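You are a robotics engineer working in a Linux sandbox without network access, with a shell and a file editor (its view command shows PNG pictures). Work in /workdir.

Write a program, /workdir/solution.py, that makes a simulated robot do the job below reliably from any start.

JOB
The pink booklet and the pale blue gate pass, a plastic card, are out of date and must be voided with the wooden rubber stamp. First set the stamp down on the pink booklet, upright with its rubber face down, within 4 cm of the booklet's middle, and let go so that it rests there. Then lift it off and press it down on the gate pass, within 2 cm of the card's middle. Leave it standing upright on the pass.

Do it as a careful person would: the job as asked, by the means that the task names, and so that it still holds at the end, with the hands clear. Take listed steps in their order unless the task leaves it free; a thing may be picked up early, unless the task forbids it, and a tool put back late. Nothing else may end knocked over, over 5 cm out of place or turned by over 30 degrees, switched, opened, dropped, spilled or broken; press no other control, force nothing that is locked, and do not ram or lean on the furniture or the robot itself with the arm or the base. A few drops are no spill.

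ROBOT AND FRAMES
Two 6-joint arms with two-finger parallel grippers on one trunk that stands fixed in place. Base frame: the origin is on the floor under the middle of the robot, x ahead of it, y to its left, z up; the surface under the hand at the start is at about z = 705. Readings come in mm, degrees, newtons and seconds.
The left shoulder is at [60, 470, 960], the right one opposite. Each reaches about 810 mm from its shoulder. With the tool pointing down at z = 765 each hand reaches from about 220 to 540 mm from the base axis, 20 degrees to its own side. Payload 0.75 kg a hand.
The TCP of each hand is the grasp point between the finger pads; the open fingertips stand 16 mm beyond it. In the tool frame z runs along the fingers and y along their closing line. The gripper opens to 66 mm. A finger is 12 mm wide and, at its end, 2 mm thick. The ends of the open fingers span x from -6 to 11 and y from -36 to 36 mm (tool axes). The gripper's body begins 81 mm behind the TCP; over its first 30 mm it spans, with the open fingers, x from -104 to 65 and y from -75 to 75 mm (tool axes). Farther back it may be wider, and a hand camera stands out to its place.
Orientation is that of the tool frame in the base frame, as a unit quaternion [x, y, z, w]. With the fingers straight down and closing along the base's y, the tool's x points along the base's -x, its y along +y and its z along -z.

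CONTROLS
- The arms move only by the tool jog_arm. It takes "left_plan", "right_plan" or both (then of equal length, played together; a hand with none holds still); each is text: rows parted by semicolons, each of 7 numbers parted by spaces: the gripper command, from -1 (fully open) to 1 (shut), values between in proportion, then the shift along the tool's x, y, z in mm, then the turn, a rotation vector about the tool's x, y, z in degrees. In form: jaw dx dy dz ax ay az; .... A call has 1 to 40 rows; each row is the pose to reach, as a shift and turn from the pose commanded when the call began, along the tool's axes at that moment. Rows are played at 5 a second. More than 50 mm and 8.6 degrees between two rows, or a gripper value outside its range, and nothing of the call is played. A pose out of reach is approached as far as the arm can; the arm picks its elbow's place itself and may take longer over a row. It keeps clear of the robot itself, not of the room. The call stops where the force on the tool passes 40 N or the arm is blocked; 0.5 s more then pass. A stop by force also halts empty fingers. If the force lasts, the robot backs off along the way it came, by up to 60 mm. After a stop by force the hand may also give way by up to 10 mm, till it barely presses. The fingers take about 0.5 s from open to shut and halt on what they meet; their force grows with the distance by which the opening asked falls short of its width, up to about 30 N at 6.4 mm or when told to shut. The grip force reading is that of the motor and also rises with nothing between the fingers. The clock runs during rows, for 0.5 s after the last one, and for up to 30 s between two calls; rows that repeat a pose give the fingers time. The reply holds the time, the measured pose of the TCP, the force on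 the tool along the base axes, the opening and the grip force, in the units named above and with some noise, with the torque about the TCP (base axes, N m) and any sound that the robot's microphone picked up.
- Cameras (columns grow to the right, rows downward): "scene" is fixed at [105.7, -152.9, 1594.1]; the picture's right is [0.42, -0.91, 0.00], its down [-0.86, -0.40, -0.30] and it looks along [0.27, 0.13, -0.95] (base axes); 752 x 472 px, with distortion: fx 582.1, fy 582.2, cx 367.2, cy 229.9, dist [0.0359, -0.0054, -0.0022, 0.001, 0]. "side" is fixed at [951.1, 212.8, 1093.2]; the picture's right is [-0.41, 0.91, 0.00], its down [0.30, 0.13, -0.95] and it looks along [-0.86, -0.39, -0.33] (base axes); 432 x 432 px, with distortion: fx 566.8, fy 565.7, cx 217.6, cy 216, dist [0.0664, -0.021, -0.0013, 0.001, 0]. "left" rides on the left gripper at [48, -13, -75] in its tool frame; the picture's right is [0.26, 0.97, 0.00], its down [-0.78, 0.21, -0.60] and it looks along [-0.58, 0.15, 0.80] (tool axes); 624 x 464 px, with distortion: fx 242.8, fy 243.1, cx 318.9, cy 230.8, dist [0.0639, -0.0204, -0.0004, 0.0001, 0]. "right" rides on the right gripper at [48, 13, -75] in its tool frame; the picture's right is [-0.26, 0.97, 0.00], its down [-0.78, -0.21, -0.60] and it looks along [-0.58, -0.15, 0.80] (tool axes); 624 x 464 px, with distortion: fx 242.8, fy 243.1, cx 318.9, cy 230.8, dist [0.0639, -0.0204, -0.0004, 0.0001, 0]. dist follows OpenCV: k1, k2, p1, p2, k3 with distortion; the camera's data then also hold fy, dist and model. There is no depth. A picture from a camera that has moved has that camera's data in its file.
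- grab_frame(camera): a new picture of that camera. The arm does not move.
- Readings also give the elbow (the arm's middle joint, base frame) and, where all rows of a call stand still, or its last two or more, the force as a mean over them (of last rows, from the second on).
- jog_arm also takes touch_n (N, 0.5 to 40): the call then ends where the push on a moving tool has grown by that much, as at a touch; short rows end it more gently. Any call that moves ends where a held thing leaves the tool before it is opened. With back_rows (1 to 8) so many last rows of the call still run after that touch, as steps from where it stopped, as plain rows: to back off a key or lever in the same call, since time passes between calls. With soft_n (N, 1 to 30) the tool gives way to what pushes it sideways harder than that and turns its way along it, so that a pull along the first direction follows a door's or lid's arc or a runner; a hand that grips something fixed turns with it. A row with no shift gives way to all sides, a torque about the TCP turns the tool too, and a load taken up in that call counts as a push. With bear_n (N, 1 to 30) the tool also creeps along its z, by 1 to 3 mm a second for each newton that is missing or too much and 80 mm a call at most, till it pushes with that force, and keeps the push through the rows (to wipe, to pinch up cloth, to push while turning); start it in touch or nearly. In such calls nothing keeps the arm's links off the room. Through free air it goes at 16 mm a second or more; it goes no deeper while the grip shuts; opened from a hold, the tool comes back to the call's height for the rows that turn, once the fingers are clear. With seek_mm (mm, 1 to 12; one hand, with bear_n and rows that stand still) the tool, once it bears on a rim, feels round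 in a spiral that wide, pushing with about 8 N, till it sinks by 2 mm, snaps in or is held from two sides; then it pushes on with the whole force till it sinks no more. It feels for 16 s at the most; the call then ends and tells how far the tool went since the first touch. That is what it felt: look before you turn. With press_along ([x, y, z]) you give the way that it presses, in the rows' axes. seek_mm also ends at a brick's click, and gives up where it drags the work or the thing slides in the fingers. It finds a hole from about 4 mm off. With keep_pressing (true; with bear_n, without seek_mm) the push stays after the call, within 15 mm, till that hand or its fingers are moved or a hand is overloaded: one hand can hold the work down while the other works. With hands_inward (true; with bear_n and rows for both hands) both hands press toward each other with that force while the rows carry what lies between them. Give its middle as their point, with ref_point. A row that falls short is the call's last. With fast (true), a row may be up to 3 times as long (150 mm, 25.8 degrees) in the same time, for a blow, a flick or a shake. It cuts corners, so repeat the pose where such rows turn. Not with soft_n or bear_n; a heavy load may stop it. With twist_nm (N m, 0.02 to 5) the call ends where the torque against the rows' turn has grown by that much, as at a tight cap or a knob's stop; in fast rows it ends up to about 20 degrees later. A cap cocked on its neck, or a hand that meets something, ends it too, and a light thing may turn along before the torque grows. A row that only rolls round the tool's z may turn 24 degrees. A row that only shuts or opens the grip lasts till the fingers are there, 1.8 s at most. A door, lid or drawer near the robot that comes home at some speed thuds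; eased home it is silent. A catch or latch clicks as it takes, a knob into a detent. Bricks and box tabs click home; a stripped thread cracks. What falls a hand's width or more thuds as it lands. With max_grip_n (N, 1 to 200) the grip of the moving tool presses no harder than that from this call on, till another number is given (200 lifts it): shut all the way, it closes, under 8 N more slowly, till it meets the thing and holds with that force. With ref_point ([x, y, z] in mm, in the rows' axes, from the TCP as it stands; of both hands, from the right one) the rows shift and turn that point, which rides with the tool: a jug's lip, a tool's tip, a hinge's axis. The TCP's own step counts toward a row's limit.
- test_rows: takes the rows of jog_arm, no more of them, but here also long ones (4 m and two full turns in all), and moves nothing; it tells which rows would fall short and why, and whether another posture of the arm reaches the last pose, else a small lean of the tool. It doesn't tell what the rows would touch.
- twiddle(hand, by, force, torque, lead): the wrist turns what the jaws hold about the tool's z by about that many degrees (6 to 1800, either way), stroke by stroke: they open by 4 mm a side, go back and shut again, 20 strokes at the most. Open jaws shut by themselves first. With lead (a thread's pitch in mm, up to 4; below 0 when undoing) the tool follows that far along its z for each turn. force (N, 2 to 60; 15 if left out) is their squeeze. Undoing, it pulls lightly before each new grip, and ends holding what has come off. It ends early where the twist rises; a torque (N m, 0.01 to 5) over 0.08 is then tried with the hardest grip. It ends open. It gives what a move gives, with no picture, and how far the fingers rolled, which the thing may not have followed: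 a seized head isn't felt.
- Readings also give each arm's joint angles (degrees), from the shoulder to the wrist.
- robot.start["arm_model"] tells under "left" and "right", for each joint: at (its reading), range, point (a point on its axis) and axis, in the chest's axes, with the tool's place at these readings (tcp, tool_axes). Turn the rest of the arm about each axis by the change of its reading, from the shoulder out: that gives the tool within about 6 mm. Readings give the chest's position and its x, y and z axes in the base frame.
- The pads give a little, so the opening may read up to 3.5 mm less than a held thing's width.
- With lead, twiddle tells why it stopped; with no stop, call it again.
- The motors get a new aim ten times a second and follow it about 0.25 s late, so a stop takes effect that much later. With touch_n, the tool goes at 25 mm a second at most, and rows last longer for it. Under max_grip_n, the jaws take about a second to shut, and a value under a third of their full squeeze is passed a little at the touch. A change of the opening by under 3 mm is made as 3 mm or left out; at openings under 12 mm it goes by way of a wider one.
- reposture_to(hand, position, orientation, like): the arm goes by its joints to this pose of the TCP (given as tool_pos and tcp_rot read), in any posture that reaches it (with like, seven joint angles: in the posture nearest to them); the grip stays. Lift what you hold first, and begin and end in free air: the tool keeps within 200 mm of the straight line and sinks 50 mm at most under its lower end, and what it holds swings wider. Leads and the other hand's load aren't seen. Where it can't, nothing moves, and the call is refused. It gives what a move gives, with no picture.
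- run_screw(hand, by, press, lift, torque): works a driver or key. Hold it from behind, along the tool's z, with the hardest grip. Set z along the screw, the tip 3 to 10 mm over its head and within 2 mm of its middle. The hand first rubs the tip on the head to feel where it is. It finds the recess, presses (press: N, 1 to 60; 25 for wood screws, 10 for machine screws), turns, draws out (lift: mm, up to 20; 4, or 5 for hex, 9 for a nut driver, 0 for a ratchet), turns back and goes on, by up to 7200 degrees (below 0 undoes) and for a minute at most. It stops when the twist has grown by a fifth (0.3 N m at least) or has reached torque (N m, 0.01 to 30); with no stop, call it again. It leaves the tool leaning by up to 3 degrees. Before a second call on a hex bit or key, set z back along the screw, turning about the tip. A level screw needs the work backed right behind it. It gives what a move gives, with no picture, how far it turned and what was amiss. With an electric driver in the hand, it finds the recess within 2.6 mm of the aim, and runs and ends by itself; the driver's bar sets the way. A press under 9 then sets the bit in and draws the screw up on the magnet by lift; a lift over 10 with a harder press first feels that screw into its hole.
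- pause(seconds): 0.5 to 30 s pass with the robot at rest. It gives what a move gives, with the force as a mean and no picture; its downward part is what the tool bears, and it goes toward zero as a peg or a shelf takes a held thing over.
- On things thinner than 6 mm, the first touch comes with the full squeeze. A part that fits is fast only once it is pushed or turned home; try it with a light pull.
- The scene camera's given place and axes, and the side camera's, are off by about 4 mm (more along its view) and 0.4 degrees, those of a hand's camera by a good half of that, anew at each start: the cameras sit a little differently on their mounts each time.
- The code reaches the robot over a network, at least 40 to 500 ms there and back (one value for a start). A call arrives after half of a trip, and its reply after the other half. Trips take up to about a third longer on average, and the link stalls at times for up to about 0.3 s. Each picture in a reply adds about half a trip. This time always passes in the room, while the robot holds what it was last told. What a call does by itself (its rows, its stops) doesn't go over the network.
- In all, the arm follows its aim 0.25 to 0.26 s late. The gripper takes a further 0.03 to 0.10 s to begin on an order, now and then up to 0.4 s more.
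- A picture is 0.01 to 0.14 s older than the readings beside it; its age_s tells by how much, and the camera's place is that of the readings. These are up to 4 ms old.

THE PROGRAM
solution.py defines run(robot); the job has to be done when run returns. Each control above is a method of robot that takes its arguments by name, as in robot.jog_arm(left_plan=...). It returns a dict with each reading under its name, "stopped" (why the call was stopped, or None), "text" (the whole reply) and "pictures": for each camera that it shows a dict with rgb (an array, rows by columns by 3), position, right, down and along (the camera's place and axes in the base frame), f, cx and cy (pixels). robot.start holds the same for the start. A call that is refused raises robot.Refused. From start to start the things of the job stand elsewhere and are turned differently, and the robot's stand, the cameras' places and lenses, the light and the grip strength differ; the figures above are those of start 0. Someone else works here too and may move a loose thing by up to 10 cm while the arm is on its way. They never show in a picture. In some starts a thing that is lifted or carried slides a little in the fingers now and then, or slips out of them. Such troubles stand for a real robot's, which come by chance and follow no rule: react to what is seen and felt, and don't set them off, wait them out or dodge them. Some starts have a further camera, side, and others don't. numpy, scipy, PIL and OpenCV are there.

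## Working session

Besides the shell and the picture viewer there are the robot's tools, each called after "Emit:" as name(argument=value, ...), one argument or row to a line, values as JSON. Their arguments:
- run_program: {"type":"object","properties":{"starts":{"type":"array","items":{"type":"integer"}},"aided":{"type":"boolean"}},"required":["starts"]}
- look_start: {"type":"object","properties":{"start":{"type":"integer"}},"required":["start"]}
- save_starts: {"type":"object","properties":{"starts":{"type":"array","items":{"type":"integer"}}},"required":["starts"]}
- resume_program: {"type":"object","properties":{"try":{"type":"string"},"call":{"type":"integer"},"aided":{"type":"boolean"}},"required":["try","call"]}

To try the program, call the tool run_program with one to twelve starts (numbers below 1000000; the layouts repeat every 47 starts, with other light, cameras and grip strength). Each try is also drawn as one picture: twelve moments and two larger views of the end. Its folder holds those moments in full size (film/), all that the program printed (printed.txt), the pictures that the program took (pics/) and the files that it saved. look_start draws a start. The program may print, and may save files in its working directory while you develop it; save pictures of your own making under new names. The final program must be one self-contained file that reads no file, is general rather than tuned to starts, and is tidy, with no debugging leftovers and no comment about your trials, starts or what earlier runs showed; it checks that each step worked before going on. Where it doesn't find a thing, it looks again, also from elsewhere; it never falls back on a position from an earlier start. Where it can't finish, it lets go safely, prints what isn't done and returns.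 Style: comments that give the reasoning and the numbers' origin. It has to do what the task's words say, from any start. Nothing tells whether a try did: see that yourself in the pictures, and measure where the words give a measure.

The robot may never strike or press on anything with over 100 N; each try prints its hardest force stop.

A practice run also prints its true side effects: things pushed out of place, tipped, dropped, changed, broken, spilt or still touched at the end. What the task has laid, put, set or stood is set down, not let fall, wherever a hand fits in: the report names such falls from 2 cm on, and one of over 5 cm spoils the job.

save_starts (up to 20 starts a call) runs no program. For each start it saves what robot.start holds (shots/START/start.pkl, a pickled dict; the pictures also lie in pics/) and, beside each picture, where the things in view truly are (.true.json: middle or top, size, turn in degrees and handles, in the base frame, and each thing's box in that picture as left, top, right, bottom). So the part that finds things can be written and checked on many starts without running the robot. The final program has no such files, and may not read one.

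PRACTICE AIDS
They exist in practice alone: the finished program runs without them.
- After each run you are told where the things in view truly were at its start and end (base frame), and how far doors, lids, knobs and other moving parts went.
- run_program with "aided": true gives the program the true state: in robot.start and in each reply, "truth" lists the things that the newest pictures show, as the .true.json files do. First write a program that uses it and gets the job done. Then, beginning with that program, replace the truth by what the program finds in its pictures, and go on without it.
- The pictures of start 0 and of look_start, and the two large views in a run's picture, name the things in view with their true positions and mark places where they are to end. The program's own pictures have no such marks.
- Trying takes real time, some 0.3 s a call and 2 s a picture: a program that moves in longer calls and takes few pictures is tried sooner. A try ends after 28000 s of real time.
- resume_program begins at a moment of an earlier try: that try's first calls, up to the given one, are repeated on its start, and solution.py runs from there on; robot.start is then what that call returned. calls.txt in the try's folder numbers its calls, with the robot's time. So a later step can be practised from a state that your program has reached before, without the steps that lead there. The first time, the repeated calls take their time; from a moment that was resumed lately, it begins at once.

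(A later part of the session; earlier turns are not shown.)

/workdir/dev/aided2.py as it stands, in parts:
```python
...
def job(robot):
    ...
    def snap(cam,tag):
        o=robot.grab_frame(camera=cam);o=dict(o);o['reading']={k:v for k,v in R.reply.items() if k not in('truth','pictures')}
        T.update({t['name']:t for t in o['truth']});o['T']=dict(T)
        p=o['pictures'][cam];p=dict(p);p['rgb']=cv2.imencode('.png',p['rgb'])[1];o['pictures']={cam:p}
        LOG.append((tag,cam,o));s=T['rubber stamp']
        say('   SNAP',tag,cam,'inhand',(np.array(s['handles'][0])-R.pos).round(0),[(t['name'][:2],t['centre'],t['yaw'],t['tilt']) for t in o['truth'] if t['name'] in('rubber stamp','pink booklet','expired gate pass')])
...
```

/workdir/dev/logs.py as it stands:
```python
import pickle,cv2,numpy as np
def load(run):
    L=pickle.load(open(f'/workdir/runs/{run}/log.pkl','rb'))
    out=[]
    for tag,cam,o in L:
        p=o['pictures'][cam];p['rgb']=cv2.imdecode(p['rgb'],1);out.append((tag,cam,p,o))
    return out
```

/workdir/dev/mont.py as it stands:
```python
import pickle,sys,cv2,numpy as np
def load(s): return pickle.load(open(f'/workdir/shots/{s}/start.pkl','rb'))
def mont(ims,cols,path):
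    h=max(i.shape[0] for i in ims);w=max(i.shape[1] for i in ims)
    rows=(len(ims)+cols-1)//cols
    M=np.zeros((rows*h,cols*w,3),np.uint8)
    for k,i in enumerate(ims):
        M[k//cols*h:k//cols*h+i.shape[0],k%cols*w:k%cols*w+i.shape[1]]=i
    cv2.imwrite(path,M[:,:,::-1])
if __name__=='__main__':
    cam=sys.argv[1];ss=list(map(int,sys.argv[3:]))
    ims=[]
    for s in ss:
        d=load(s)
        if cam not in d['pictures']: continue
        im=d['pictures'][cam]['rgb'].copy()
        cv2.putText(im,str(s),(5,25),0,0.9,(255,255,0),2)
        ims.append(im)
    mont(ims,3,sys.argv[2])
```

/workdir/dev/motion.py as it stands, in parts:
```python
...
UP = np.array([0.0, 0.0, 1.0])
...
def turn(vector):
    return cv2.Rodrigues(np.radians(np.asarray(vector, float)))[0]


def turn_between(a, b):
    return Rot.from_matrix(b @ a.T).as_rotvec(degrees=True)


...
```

View /workdir/dev/m1.png

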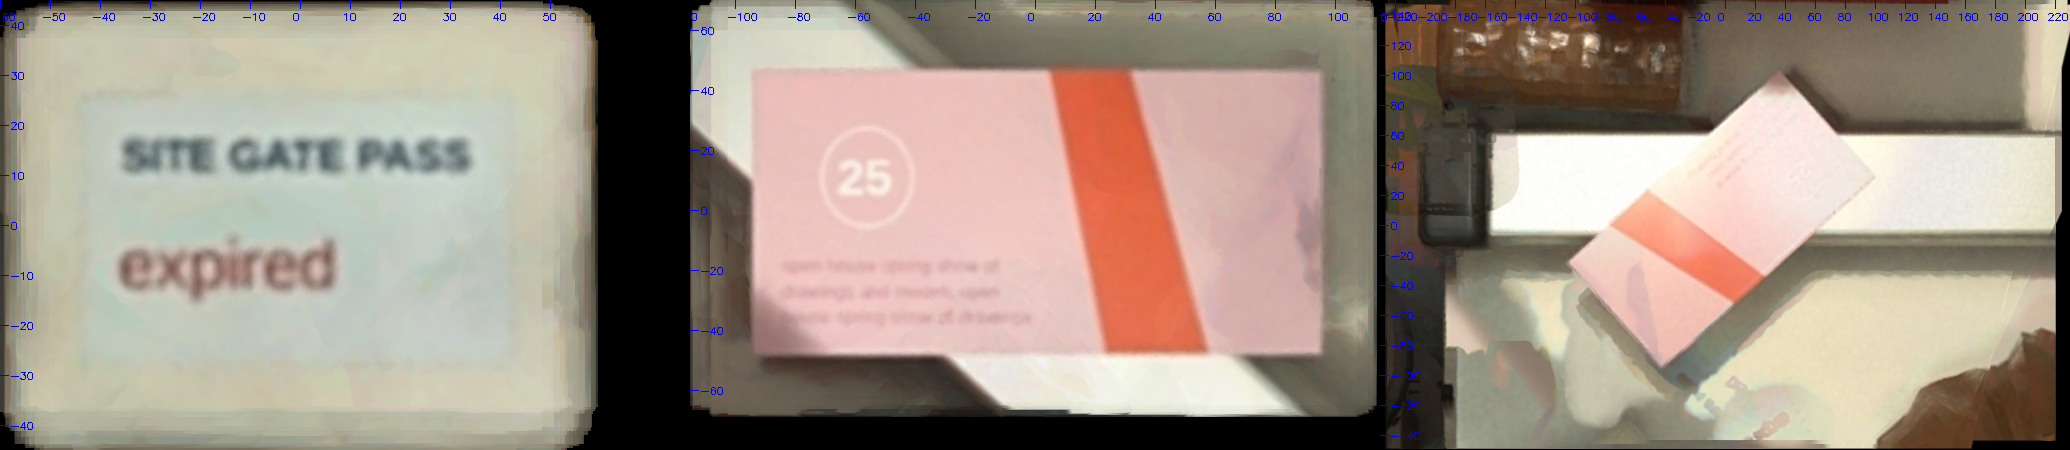

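```bash
cd /workdir/dev; cat > vis0.py <<'E'
import cv2, numpy as np
from motion import turn, turn_between, UP, heading, attitude
class View:
    def __init__(self, picture):
        self.rgb = picture["rgb"].astype(np.float32)
        self.lens = picture
        self.origin = np.array(picture["position"], float)
        u,_,vt=np.linalg.svd(np.array([picture["right"], picture["down"], picture["along"]], float))
        self.axes = u@vt
        log = np.log(cv2.GaussianBlur(self.rgb, (0, 0), 0.7) + 8)
        self.light = log.mean(axis=2)
        red, yellow = log[..., 0] - log[..., 1], log[..., 1] - log[..., 2]
        white = (np.abs(red) < 0.15) & (np.abs(yellow - 0.1) < 0.3) & (self.light > 4.6) & (self.rgb.max(axis=2) < 250)
        self.red, self.yellow = (c - (np.median(c[white]) if white.any() else 0) for c in (red, yellow))
        self.wood = np.clip((self.yellow - 0.15) / 0.25, 0, 1) * np.clip((self.red - 0.05) / 0.1, 0, 1)
    def project(self, points):
        q = (points - self.origin) @ self.axes.T
        depth = np.maximum(q[..., 2], 1.0)
        x, y = np.clip(q[..., 0] / depth, -1.9, 1.9), np.clip(q[..., 1] / depth, -1.9, 1.9)
        k1, k2, p1, p2 = self.lens["dist"][:4]
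        r2 = np.minimum(x * x + y * y, 3.0)
        radial = 1 + k1 * r2 + k2 * r2 * r2
        u = x * radial + 2 * p1 * x * y + p2 * (r2 + 2 * x * x)
        v = y * radial + 2 * p2 * x * y + p1 * (r2 + 2 * y * y)
        return np.stack([self.lens["f"] * u + self.lens["cx"], self.lens["fy"] * v + self.lens["cy"]], axis=-1)
def sample(image, pixels):
    return cv2.remap(image, pixels.astype(np.float32), None, cv2.INTER_LINEAR, borderMode=cv2.BORDER_CONSTANT)
def lathe(profile):
    a = np.linspace(0, 2 * np.pi, 32, endpoint=False)
    return np.array([[r * np.cos(t), r * np.sin(t), z] for z, r in profile for t in a])
def slab(hx, hy, z0, z1, r):
    a = np.radians([0, 45, 90])
    return np.array([[sx * (hx - r + r * np.cos(t)), sy * (hy - r + r * np.sin(t)), z] for sx in (-1, 1) for sy in (-1, 1) for t in a for z in (z0, z1)])
E
python3 - <<'E'
from vis0 import *
import logs
from mont import mont
# level close-ups, 8 px/mm, with grid, to read the shape
ims=[]
for run,tag in (('007_start10','p1_at'),('007_start10','p2_pre'),('007_start5','p1_at')):
    for t,c,p,o in logs.load(run):
        if t==tag and c=='right':
            V=View(p);tg=np.array(o['T']['rubber stamp']['centre'])
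            a=(tg-V.origin)*[1,1,0];print(tg-V.origin,o['T']['rubber stamp']['yaw'],np.degrees(np.arctan2(a[1],a[0])));a/=np.linalg.norm(a);r=np.cross(a,UP)
            u,v=np.meshgrid(np.arange(640)-320,np.arange(720)-360)
            im=sample(p['rgb'],V.project(tg+(u[...,None]*r-v[...,None]*UP)/7))
            for z in range(-10,90,10):
                Y=int(360-(z-39)*7);cv2.line(im,(0,Y),(640,Y),(0,90,255),1);cv2.putText(im,str(z),(2,Y-2),0,.5,(0,0,255))
            for x in range(-40,41,10): cv2.line(im,(320+7*x,0),(320+7*x,720),(0,90,255),1)
            ims.append(im)
mont(ims,3,'m1.png')
E
```

```text
[ 67.7  58.6 -10.1] -90.0 40.878921930756604
[ 89.5 111.8 -24.5] -79.0 51.32144721674885
[ 70.1  49.7 -50.3] -90.0 35.33615126002829
```

View /workdir/dev/m1.png

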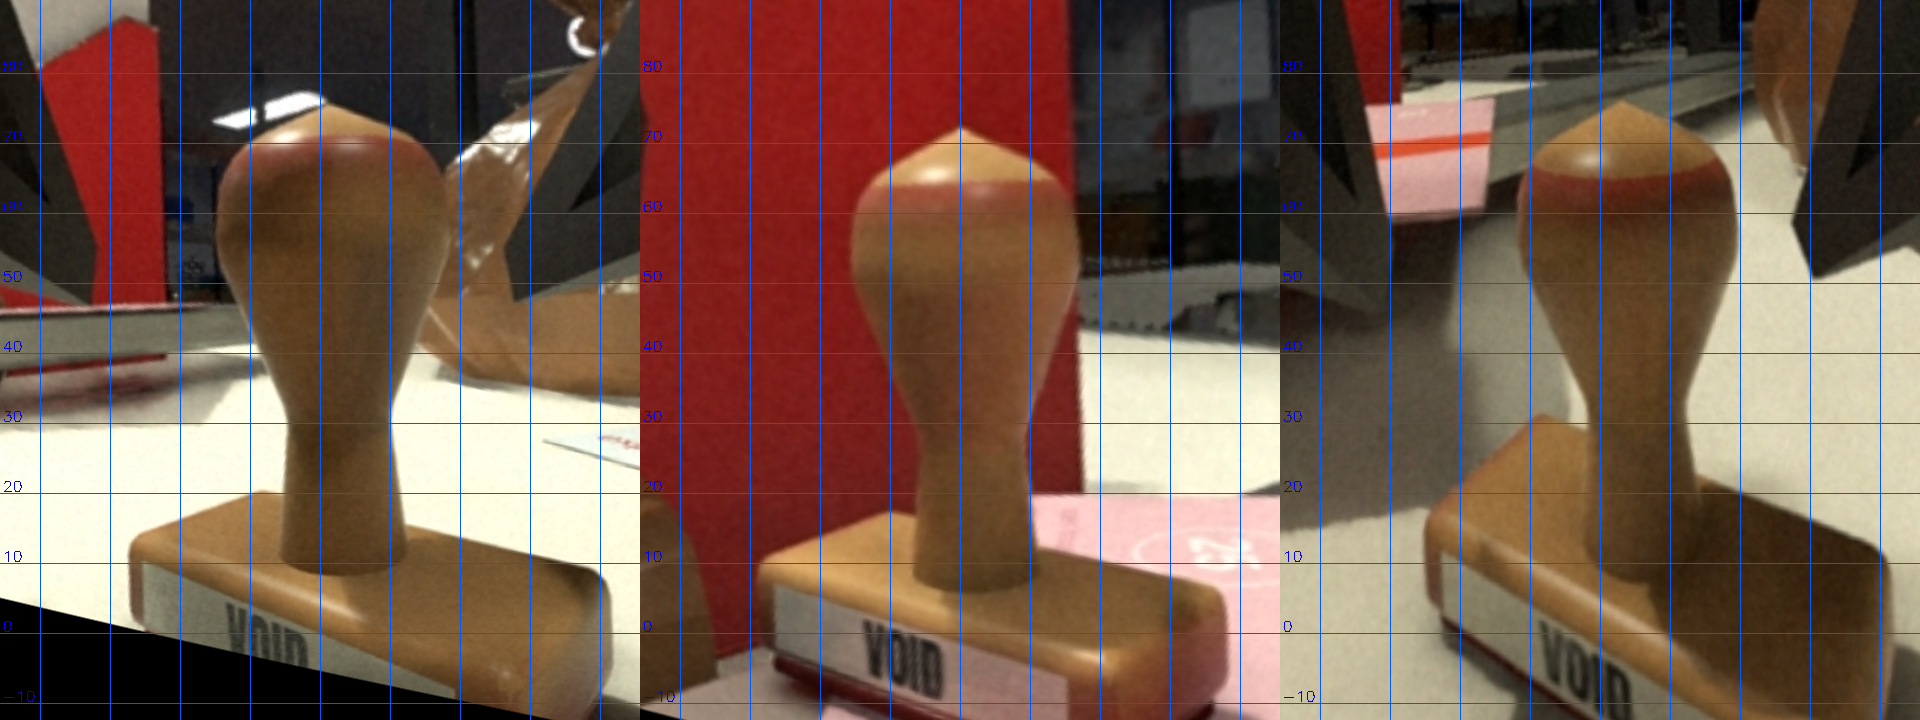

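```bash
cd /workdir/dev; cat > vis1.py <<'E'
from vis0 import *
def block(top,b):
    return np.vstack([slab(31,16,4+b,top-b,b),slab(31-.3*b,16-.3*b,4+.3*b,top-.3*b,.7*b),slab(31-b,16-b,4,top,.1)])
def parts(s):
    top,b,r0,r1,r2,r3,r4,r5,r6,r7=s
    return [block(top,b),lathe([(top,r0),(36,r1)]),lathe([(36,r1),(46,r2),(54,r3),(60,r4),(66,r5),(70,r6),(73,r7),(78,0)])]
S0=np.array([17,3,8.7,7.3,11.5,15,16.2,15.5,13.5,9.5])
PARTS=parts(S0)
def outline(view,rot,foot,P=None,spacing=3.0):
    hulls=[];out=[]
    P=P or PARTS
    for part in P:
        px=view.project(part@rot.T+foot).astype(np.float32)
        idx=cv2.convexHull(px,returnPoints=False)[:,0];hulls.append((px[idx],idx))
    for k,(px,idx) in enumerate(hulls):
        nxt=np.roll(np.arange(len(idx)),-1);edge=px[nxt]-px;length=np.linalg.norm(edge,axis=1)+1e-9
        run=np.r_[0,np.cumsum(length)];at=np.arange(0,run[-1],spacing)
        i=np.searchsorted(run,at,side='right')-1;share=((at-run[i])/length[i])[:,None]
        pts=px[i]+share*edge[i];nrm=edge[i][:,::-1]*[1,-1]/length[i,None]
        keep=np.ones(len(at),bool)
        for j,(other,_) in enumerate(hulls):
            if j!=k:
                e=np.roll(other,-1,0)-other;n=e[:,::-1]*[1,-1];n/=np.linalg.norm(n,axis=1)[:,None]+1e-9
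                keep&=(pts@n.T-(other*n).sum(1)).max(1)>0.7
        out.append((k,idx[i][keep],idx[nxt[i]][keep],share[keep],nrm[keep]))
    return out
def pts3(out,P): return np.vstack([P[k][a]*(1-s)+P[k][b]*s for k,a,b,s,n in out])
def edges(view,px,nrm,R):
    t=np.arange(-R-3,R+3.01,0.5);line=px[:,None]+t[:,None]*nrm[:,None]
    ch=[sample(c,line) for c in (view.wood,view.yellow,view.red,view.light)]
    d=[c[:,4:-8]-c[:,8:-4] for c in ch]
    inside=(ch[0][:,:-12]+ch[0][:,2:-10])/2
    st=np.minimum(np.sqrt(np.maximum(d[1],0)**2+d[2]**2*.5+d[3]**2*.3),9)
    st=st/(st+0.25)*(0.15+inside)*np.exp(-0.5*(t[6:-6]/(R*1.0))**2)
    i=st.argmax(1);h,w=view.wood.shape
    ok=(px>3).all(1)&(px<[w-4,h-4]).all(1)
    return t[6:-6][i],st.max(1)*ok
def fit(view,rot,foot,P=None,sig_rot=(5,5,30),ranges=(12,12,8,8,5,5,3,3,3)):
    P=P or PARTS;rot0=rot;mid=np.array([0,0,40.])
    for R in ranges:
        out=outline(view,rot,foot,P);X=pts3(out,P);nrm=np.vstack([o[4] for o in out])
        W=X@rot.T+foot;px=view.project(W);off,st=edges(view,px,nrm,R);st=st*(X[:,2]>8)
        arm=(X-mid)@rot.T
        G=np.stack([((view.project(W+e*.1)-px)*nrm).sum(1)/.1 for e in np.eye(3)],1)
        J=np.hstack([G,np.radians(np.cross(arm,G))]);x=np.zeros(6)
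        pri=np.diag(np.r_[[1/30]*3,1/np.array(sig_rot,float)]**2);x0=np.r_[0,0,0,turn_between(rot,rot0)]
        for sc in (R,R/2,R/4,R/5):
            w=st**2/(1+((J@x-off)/max(sc,.8))**2)**2/(R/3)**2*.3
            x=np.linalg.solve(J.T@(w[:,None]*J)+pri,J.T@(w*off)+pri@x0)
        c=foot+rot@mid+x[:3];rot=turn(x[3:])@rot;foot=c-rot@mid
    return rot,foot,dict(out=out,px=px,nrm=nrm,off=off,st=st,X=X,q=(st*(np.abs(off)<1.6)).sum()/max(1,(st>0).sum()))
def draw(view,info,z=2,pad=25):
    px=info['px'];lo=np.maximum(px.min(0)-pad,0).astype(int);hi=(px.max(0)+pad).astype(int)
    im=view.rgb[lo[1]:hi[1],lo[0]:hi[0]].astype(np.uint8);z=min(300/im.shape[0],300/im.shape[1])
    im=cv2.resize(im,None,fx=z,fy=z,interpolation=cv2.INTER_CUBIC)
    for p,s in zip(px,info['st']): cv2.circle(im,tuple(((p-lo+.5)*z-.5).astype(int)),1,(0,255,0) if s>0.3 else (0,80,255),-1)
    return im
def truepose(t):
    return turn([0,0,t['yaw']]),np.array(t['centre'])-[0,0,39]
def coarse(view,rot,foot,R=45):
    P=[view.project(p@rot.T+foot) for p in PARTS];a=np.vstack(P);lo=np.floor(a.min(0))-10;size=(np.ceil(a.max(0))+10-lo).astype(int)
    m=np.zeros(size[::-1],np.uint8)
    for p in P: cv2.fillConvexPoly(m,cv2.convexHull(np.round(p-lo).astype(np.int32)),1)
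    T=m.astype(np.float32)-cv2.GaussianBlur(m.astype(np.float32),(0,0),4)
    u,v=np.meshgrid(np.arange(size[0]+2*R)+lo[0]-R,np.arange(size[1]+2*R)+lo[1]-R)
    res=cv2.matchTemplate(sample(view.wood,np.dstack([u,v])),T,cv2.TM_CCORR);_,s,_,l=cv2.minMaxLoc(res)
    c=foot+rot@[0,0,40];d=np.array(l)-R;p0=view.project(c)
    J=np.stack([view.project(c+e)-p0 for e in np.eye(3)],1)
    return foot+np.linalg.pinv(J)@d
E
python3 - <<'E'
from vis1 import *
import logs,vis1
from mont import mont
np.set_printoptions(suppress=True,linewidth=200,precision=1)
D=[]
for run in ('007_start10','007_start5','007_start4','005_start3','007_start26'):
    for t,c,p,o in logs.load(run):
        if c=='right' and t.split('_')[1] in('high','pre','at','near','back') and o['T']['rubber stamp']['tilt']<2:
            V=View(p);r,f=truepose(o['T']['rubber stamp']);f=coarse(V,r,f);D.append([run+t,V,r,f,(r,truepose(o['T']['rubber stamp'])[1])])
S=S0.copy()
for it in range(4):
    P=parts(S);H=np.eye(len(S))*.3;g=np.zeros(len(S))
    for d in D:
        V=d[1];r,f,I=fit(V,d[2],d[3],P);d[2:4]=r,f;d[5:]=[I]
        X=I['X'];W=X@r.T+f;W0=V.project(W);nrm=I['nrm'];off=I['off']-((W0-I['px'])*nrm).sum(1)
        G=np.stack([((V.project(W+e*.1)-W0)*nrm).sum(1)/.1 for e in np.eye(3)],1);J=np.hstack([G,np.cross(W-f,G)/57])
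        K=np.stack([((pts3(I['out'],parts(S+e*.1))-X)@r.T*G).sum(1)/.1 for e in np.eye(len(S))],1)
        w=I['st']/(1+off**2);J*=w[:,None];K*=w[:,None];Pn=np.eye(len(w))-J@np.linalg.pinv(J)
        H+=K.T@Pn@K;g+=K.T@Pn@(off*w)
    S=S+np.linalg.solve(H,g);print(S)
for d in D: print(d[0],'dpos',d[3]+d[2]@[0,0,61]-d[4][1]-[0,0,61],'drot',turn_between(d[4][0],d[2]),round(d[5]['q'],2))
mont([draw(d[1],d[5]) for d in D],7,'m1.png')
E
```

```text
[16.8  3.2  8.5  7.1 11.5 14.7 16.  15.3 13.5  9.8]
[16.9  3.3  8.4  6.9 11.2 14.5 15.8 15.2 13.5  9.9]
[16.9  3.5  8.4  6.7 11.  14.4 15.7 15.1 13.5  9.9]
[17.1  3.7  8.4  6.6 10.9 14.3 15.7 15.  13.4 10. ]
007_start10p1_high dpos [ 1.6 -1.6 -9.4] drot [-2.5  1.5  0.1] 0.49
007_start10p1_pre dpos [ 0.3 -1.7 -4.4] drot [-3.2  1.5 -2.6] 0.48
007_start10p1_at dpos [-0.4 -2.9 -3.3] drot [-2.1 -0.1 -0.6] 0.31
007_start10bk_back dpos [-2.7 -3.2 -6.3] drot [-1.8 -0.8 -1.3] 0.45
007_start10p2_pre dpos [-2.  -3.2 -6.1] drot [-1.8 -0.8 -0.1] 0.45
007_start10p2_at dpos [-1.7 -2.7 -5. ] drot [-1.9 -0.9 -0.9] 0.42
007_start10cd_back dpos [-6.4 -1.2 -4. ] drot [-2.7 -1.4 -3.2] 0.28
007_start5p1_high dpos [  7.4  -2.2 -10.4] drot [-3.5  1.5  1.3] 0.51
007_start5p1_pre dpos [ 5.6  2.3 -5. ] drot [-4.7  2.6 -0. ] 0.44
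007_start5p1_at dpos [ 4.3 -1.7 -2.5] drot [-3.5  1.   1.9] 0.37
007_start5bk_back dpos [ 1.7  0.2 -5.8] drot [-3.5 -0.2 -1. ] 0.55
007_start5p2_pre dpos [ 4.3  1.4 -6. ] drot [-5.3  0.9 -0.6] 0.54
007_start5p2_at dpos [ 5.  -1.7 -3.7] drot [-3.9  0.2  1.9] 0.46
007_start5cd_back dpos [ 2.3  3.3 -2.3] drot [-3.   1.9 -0.7] 0.35
007_start4p1_high dpos [ 3.8 14.2 -3.8] drot [-3.3 -2.3  6.8] 0.58
007_start4p1_pre dpos [-22.9  25.2   5.7] drot [-3.3 -1.9  3.6] 0.42
007_start4p1_at dpos [-18.4  19.    4.7] drot [-2.2 -2.7  5.9] 0.39
005_start3p1_high dpos [  6.7   9.3 -11.5] drot [-0.5  2.  -2.1] 0.48
005_start3p1_pre dpos [ 0.8  8.1 -5.3] drot [-0.1  2.5 -1.3] 0.43
005_start3p1_near dpos [ 0.4  7.5 -3.6] drot [ 0.   2.3 -1.1] 0.39
005_start3p1_at dpos [-1.1  6.3 -3.3] drot [ 0.3  1.8 -0.8] 0.35
005_start3bk_back dpos [-2.2  5.3 -4.1] drot [-1.5  1.9 -1.9] 0.44
005_start3p2_pre dpos [-0.5  8.6 -5.5] drot [-2.2  2.6 -1.6] 0.44
005_start3p2_near dpos [-1.9  6.3 -4.4] drot [-1.3  1.8 -1.7] 0.4
005_start3p2_at dpos [-2.7  5.3 -3.8] drot [-0.9  1.4 -1.5] 0.37
005_start3cd_back dpos [ 0.8  8.5 -4.9] drot [-0.5  3.  -1.8] 0.41
007_start26p1_high dpos [ 4.2  3.1 -9. ] drot [-1.9  0.4 -3. ] 0.57
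007_start26p1_pre dpos [ 4.1  2.8 -5.8] drot [-1.6  1.2 -3. ] 0.57
007_start26p1_at dpos [ 0.8  2.7 -5.3] drot [-1.4  1.1 -3. ] 0.56
```

View /workdir/dev/m1.png

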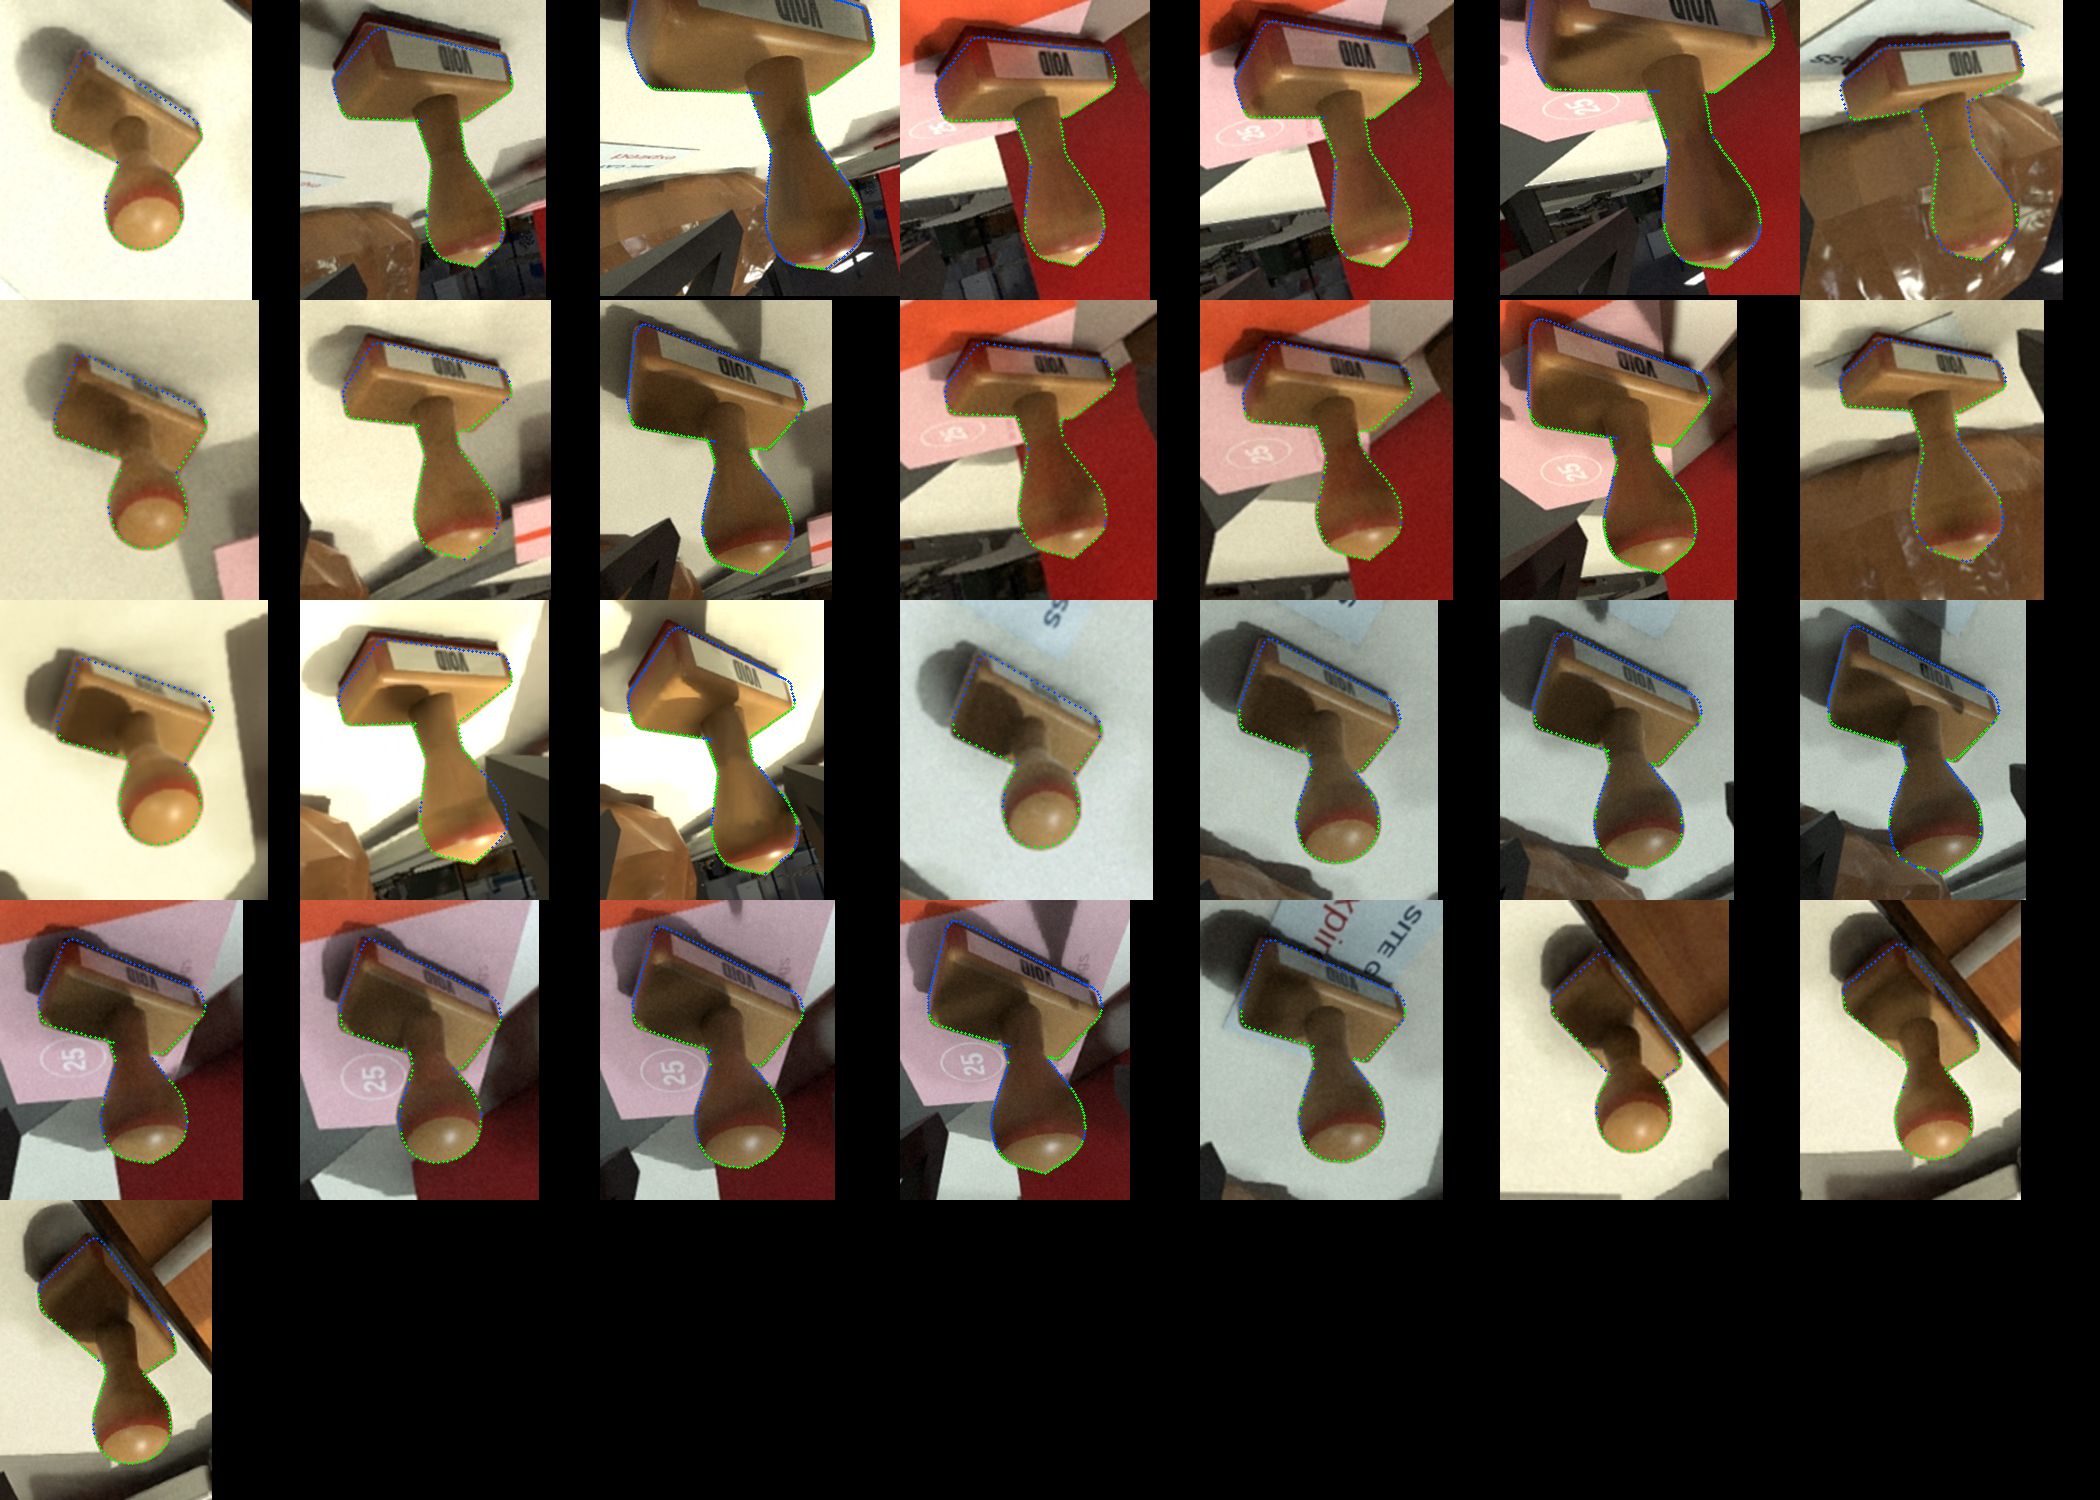

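```bash
cd /workdir/dev; python3 - <<'E'
import logs
for run in ('007_start4','007_start5','007_start10'):
    print(run)
    for t,c,p,o in logs.load(run):
        if c=='right' and (run!='007_start10' or t[:2]!='p1') and t[3:] in('high','pre','at','hover','far','gate'): print('  ',t,o['reading']['right_joint angles'], o['T']['rubber stamp']['centre'])
E
cat ../runs/007_start4/calls.txt | head -12
```

```text
007_start4
   p1_high [43.4, 25.0, 0.0, 95.0, -0.2, 35.3, 0.2] [491.0, -59.0, 744.0]
   p1_pre [44.0, 37.7, 0.0, 112.4, 0.3, -23.0, -0.4] [491.0, -59.0, 744.0]
   p1_at [43.6, 45.8, 0.0, 97.5, 0.4, -16.7, -0.2] [507.0, -55.0, 744.0]
007_start5
   p1_high [44.0, 12.4, 0.0, 115.3, -0.8, 27.4, 0.6] [431.0, -111.0, 744.0]
   p1_pre [44.0, 27.5, 0.0, 124.4, 0.3, -11.2, -0.6] [431.0, -111.0, 744.0]
   p1_at [44.1, 35.5, 0.0, 111.1, 0.4, -6.6, -0.3] [431.0, -111.0, 744.0]
   bk_gate [44.0, 32.7, 0.0, 111.9, -3.5, -4.5, 3.2] [429.0, -111.0, 761.0]
   bk_far [44.0, 24.1, 0.0, 111.7, -0.1, 3.9, -0.1] [430.0, -111.0, 821.0]
   bk_hover [51.5, 48.7, 0.0, 65.8, -0.3, 25.7, 0.4] [473.0, 54.0, 815.0]
   p2_pre [51.9, 39.8, 0.0, 84.1, -0.2, 16.3, 0.2] [473.0, 59.0, 796.0]
   p2_at [52.0, 51.7, 0.0, 63.6, 0.4, 24.7, -0.4] [473.0, 59.0, 796.0]
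   cd_gate [40.4, 29.7, 0.0, 101.1, -0.5, 8.9, 0.6] [483.0, -110.0, 817.0]
   cd_far [40.0, 37.1, 0.0, 101.3, 8.9, 1.1, -8.9] [486.0, -111.0, 762.0]
   cd_hover [25.3, 29.1, 0.0, 119.8, -1.8, -8.8, 2.2] [493.0, -265.0, 757.0]
007_start10
   bk_gate [53.0, 45.1, 0.0, 106.4, 0.5, -37.2, -0.8] [408.0, -6.0, 762.0]
   bk_far [53.3, 36.1, 0.0, 108.6, 0.0, -29.9, 0.2] [404.0, -5.0, 816.0]
   bk_hover [56.5, 62.9, 0.0, 52.5, 6.9, -1.2, -6.8] [472.0, 153.0, 812.0]
   p2_pre [56.6, 52.5, 0.0, 74.8, 0.0, -13.4, 0.1] [473.0, 156.0, 796.0]
   p2_at [56.6, 65.7, 0.0, 50.4, 3.4, -2.0, -3.7] [473.0, 156.0, 796.0]
   cd_gate [47.4, 41.7, 0.0, 96.3, 0.3, -24.5, -0.1] [484.0, -7.0, 821.0]
   cd_far [47.2, 49.7, 0.0, 94.1, -0.5, -30.0, 0.6] [483.0, -7.0, 764.0]
   cd_hover [34.9, 41.9, 0.0, 117.6, 0.0, -45.4, 0.3] [495.0, -165.0, 758.0]
1 5.3 s jog_arm
2 7.8 s jog_arm
3 8.2 s grab_frame
4 12.3 s jog_arm
5 12.6 s grab_frame
6 15.1 s jog_arm
7 15.4 s grab_frame
8 17.9 s jog_arm
9 19.1 s jog_arm
10 19.5 s grab_frame
11 21.5 s jog_arm
12 21.9 s grab_frame
```

```bash
cd /workdir; ls; ls dev runs; cat dev/motion.py
```

```text
dev
pics
runs
shots
solution.py
start0
dev:
aided1.py
aided2.py
camfit.py
kin.py
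logs.py
m1.png
m2.png
mont.py
motion.py
tex.npz
tr.sh
truth.py
vis0.py
vis1.py

runs:
004_start10
005_start10
005_start3
006_start10
006_start29
007_start10
007_start26
007_start4
007_start5
import cv2
import numpy as np
from scipy.spatial.transform import Rotation as Rot

UP = np.array([0.0, 0.0, 1.0])


def heading(azimuth):
    a = np.radians(azimuth)
    return np.array([np.cos(a), np.sin(a), 0.0])


def attitude(azimuth, lean):
    """Tool axes with the fingers leaning from straight down toward `azimuth`, closing level."""
    z = heading(azimuth) * np.sin(np.radians(lean)) - UP * np.cos(np.radians(lean))
    y = np.cross(UP, heading(azimuth))
    return np.column_stack([np.cross(y, z), y, z])


def turn(vector):
    return cv2.Rodrigues(np.radians(np.asarray(vector, float)))[0]


def turn_between(a, b):
    return Rot.from_matrix(b @ a.T).as_rotvec(degrees=True)


class Arm:
    def __init__(self, robot, hand):
        self.robot, self.hand, self.jaw = robot, hand, -1.0
        model, chest = robot.start["arm_model"][hand], np.array(robot.start["chest position"])
        self.zero, self.axis = np.array(model["at"]), np.array(model["axis"])
        self.pivot = np.array(model["point"]) + chest
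        self.home = np.array(model["tcp"]) + chest, Rot.from_matrix(np.array(model["tool_axes"]).T).as_matrix()
        self.shoulder = self.pivot[1]
        self.read(robot.start)
        self.lag = np.zeros(7)

    def read(self, reply):
        self.reply = reply
        self.pos = np.array(reply[f"{self.hand}_tool_pos"])
        self.rot = Rot.from_quat(reply[f"{self.hand}_tcp_rot"]).as_matrix()
        self.gap = reply[f"{self.hand}_finger_gap"]
        self.joints = self.inverse(self.pos, self.rot, reply[f"{self.hand}_joint angles"])

    def forward(self, q):
        """Tool pose at joint angles q, and its Jacobian (mm and degrees per degree)."""
        rot, shift, axes, pivots = np.eye(3), np.zeros(3), [], []
        for axis, pivot, angle in zip(self.axis, self.pivot, np.asarray(q) - self.zero):
            axes.append(rot @ axis)
            pivots.append(rot @ pivot + shift)
            rot = rot @ turn(axis * angle)
            shift = pivots[-1] - rot @ pivot
        pos = rot @ self.home[0] + shift
        jacobian = np.vstack([np.radians(np.cross(axes, pos - np.array(pivots))).T, np.transpose(axes)])
        return pos, rot @ self.home[1], jacobian

    def inverse(self, pos, rot, q):
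        q, weight = np.array(q, float), np.array([1, 1, 1, 3, 3, 3.0])
        for _ in range(8):
            p, r, jacobian = self.forward(q)
            jacobian = jacobian * weight[:, None]
            miss = np.r_[pos - p, turn_between(r, rot)] * weight
            q += np.clip(np.linalg.solve(jacobian.T @ jacobian + 0.5 * np.eye(7), jacobian.T @ miss), -10, 10)
        return q

    def reach(self, pos):
        return np.linalg.norm((pos - self.shoulder)[:2])

    def azimuth(self, pos):
        return np.degrees(np.arctan2(pos[1] - self.shoulder[1], pos[0] - self.shoulder[0]))

    def polar(self, azimuth, radius, z):
        return np.r_[(self.shoulder + radius * heading(azimuth))[:2], z]

    def friction_band(self, pos):
        lift = np.interp(self.reach(pos), [420, 690], [1.05, 2.1])
        return np.array([-0.1, -lift, 0, -0.55, 0, -0.3, 0]), np.array([0.1, 0.65, 0, 0.55, 0, 0.3, 0])

    def play(self, way, step=25.0, swing=5.0, touching=False, tag='', **options):
        base_pos, base_rot, _ = self.forward(self.joints + self.lag)
        pos, rot, q, lag, aims = self.pos, self.rot, self.joints, self.lag, [self.joints + self.lag]
        for to_pos, to_rot in way:
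            spin = turn_between(rot, to_rot)
            count = int(max(np.linalg.norm(to_pos - pos) / step, np.linalg.norm(spin) / swing)) + 1
            for share in np.arange(1, count + 1) / count:
                here = pos + share * (to_pos - pos)
                new = self.inverse(here, turn(share * spin) @ rot, q)
                low, high = self.friction_band(here)
                lead = np.where(new - q > 0.08, np.maximum(high, lag), np.where(new - q < -0.08, np.minimum(low, lag), lag))
                if np.abs(lead - lag).max() > 0.8:
                    aims.append(q + lead)
                q, lag = new, lead
                aims.append(q + lag)
            pos, rot = to_pos, to_rot
        rows = []
        for aim in aims[1:]:
            p, r, _ = self.forward(aim)
            rows.append([self.jaw, *(base_rot.T @ (p - base_pos)), *(base_rot.T @ turn_between(base_rot, r))])
        self.send(rows, **options)
        self.lag = aims[-1] - self.joints
        raw=self.lag.copy()
        if self.reply["stopped"]:
            self.lag = np.zeros(7)
        elif not touching:
            low, high = self.friction_band(self.pos)
            self.lag = np.clip(self.lag, low - 0.3, high + 0.3)
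        self.note(tag,'err',(self.pos-way[-1][0]).round(1),'lag',raw[[0,1,3,5]].round(1))

    def send(self, rows, **options):
        plan = "; ".join(" ".join(f"{v:.2f}" for v in row) for row in rows)
        self.read(self.robot.jog_arm(**{f"{self.hand}_plan": plan}, **options))

    def go(self, pos, rot, step=25.0, within=2.0, tag=''):
        for _ in range(3):
            self.play([(pos, rot)], step, tag=tag)
            if np.linalg.norm(self.pos - pos) < within:
                break

    def grip(self, jaw, tag='', **options):
        self.jaw = jaw
        aim = self.joints + self.lag; p=self.pos
        self.send([[jaw, 0, 0, 0, 0, 0, 0]] * 3, **options)
        self.lag = aim - self.joints
        self.note(tag,'moved',(self.pos-p).round(1))

    def note(s,tag,*a):
        o=s.reply
        say(tag,'t',o['clock'],'p',s.pos.round(1),*a,'F',o[s.hand+'_ft_force'],'gap',s.gap,o[s.hand+'_grasp_force'],o['stopped'] or '',*[l for l in o['text'].split('\n') if not l.startswith(('left','right','chest','clock','stopped'))])
LOG=[];TXT=[]
def say(*a): TXT.append(' '.join(map(str,a)))
```

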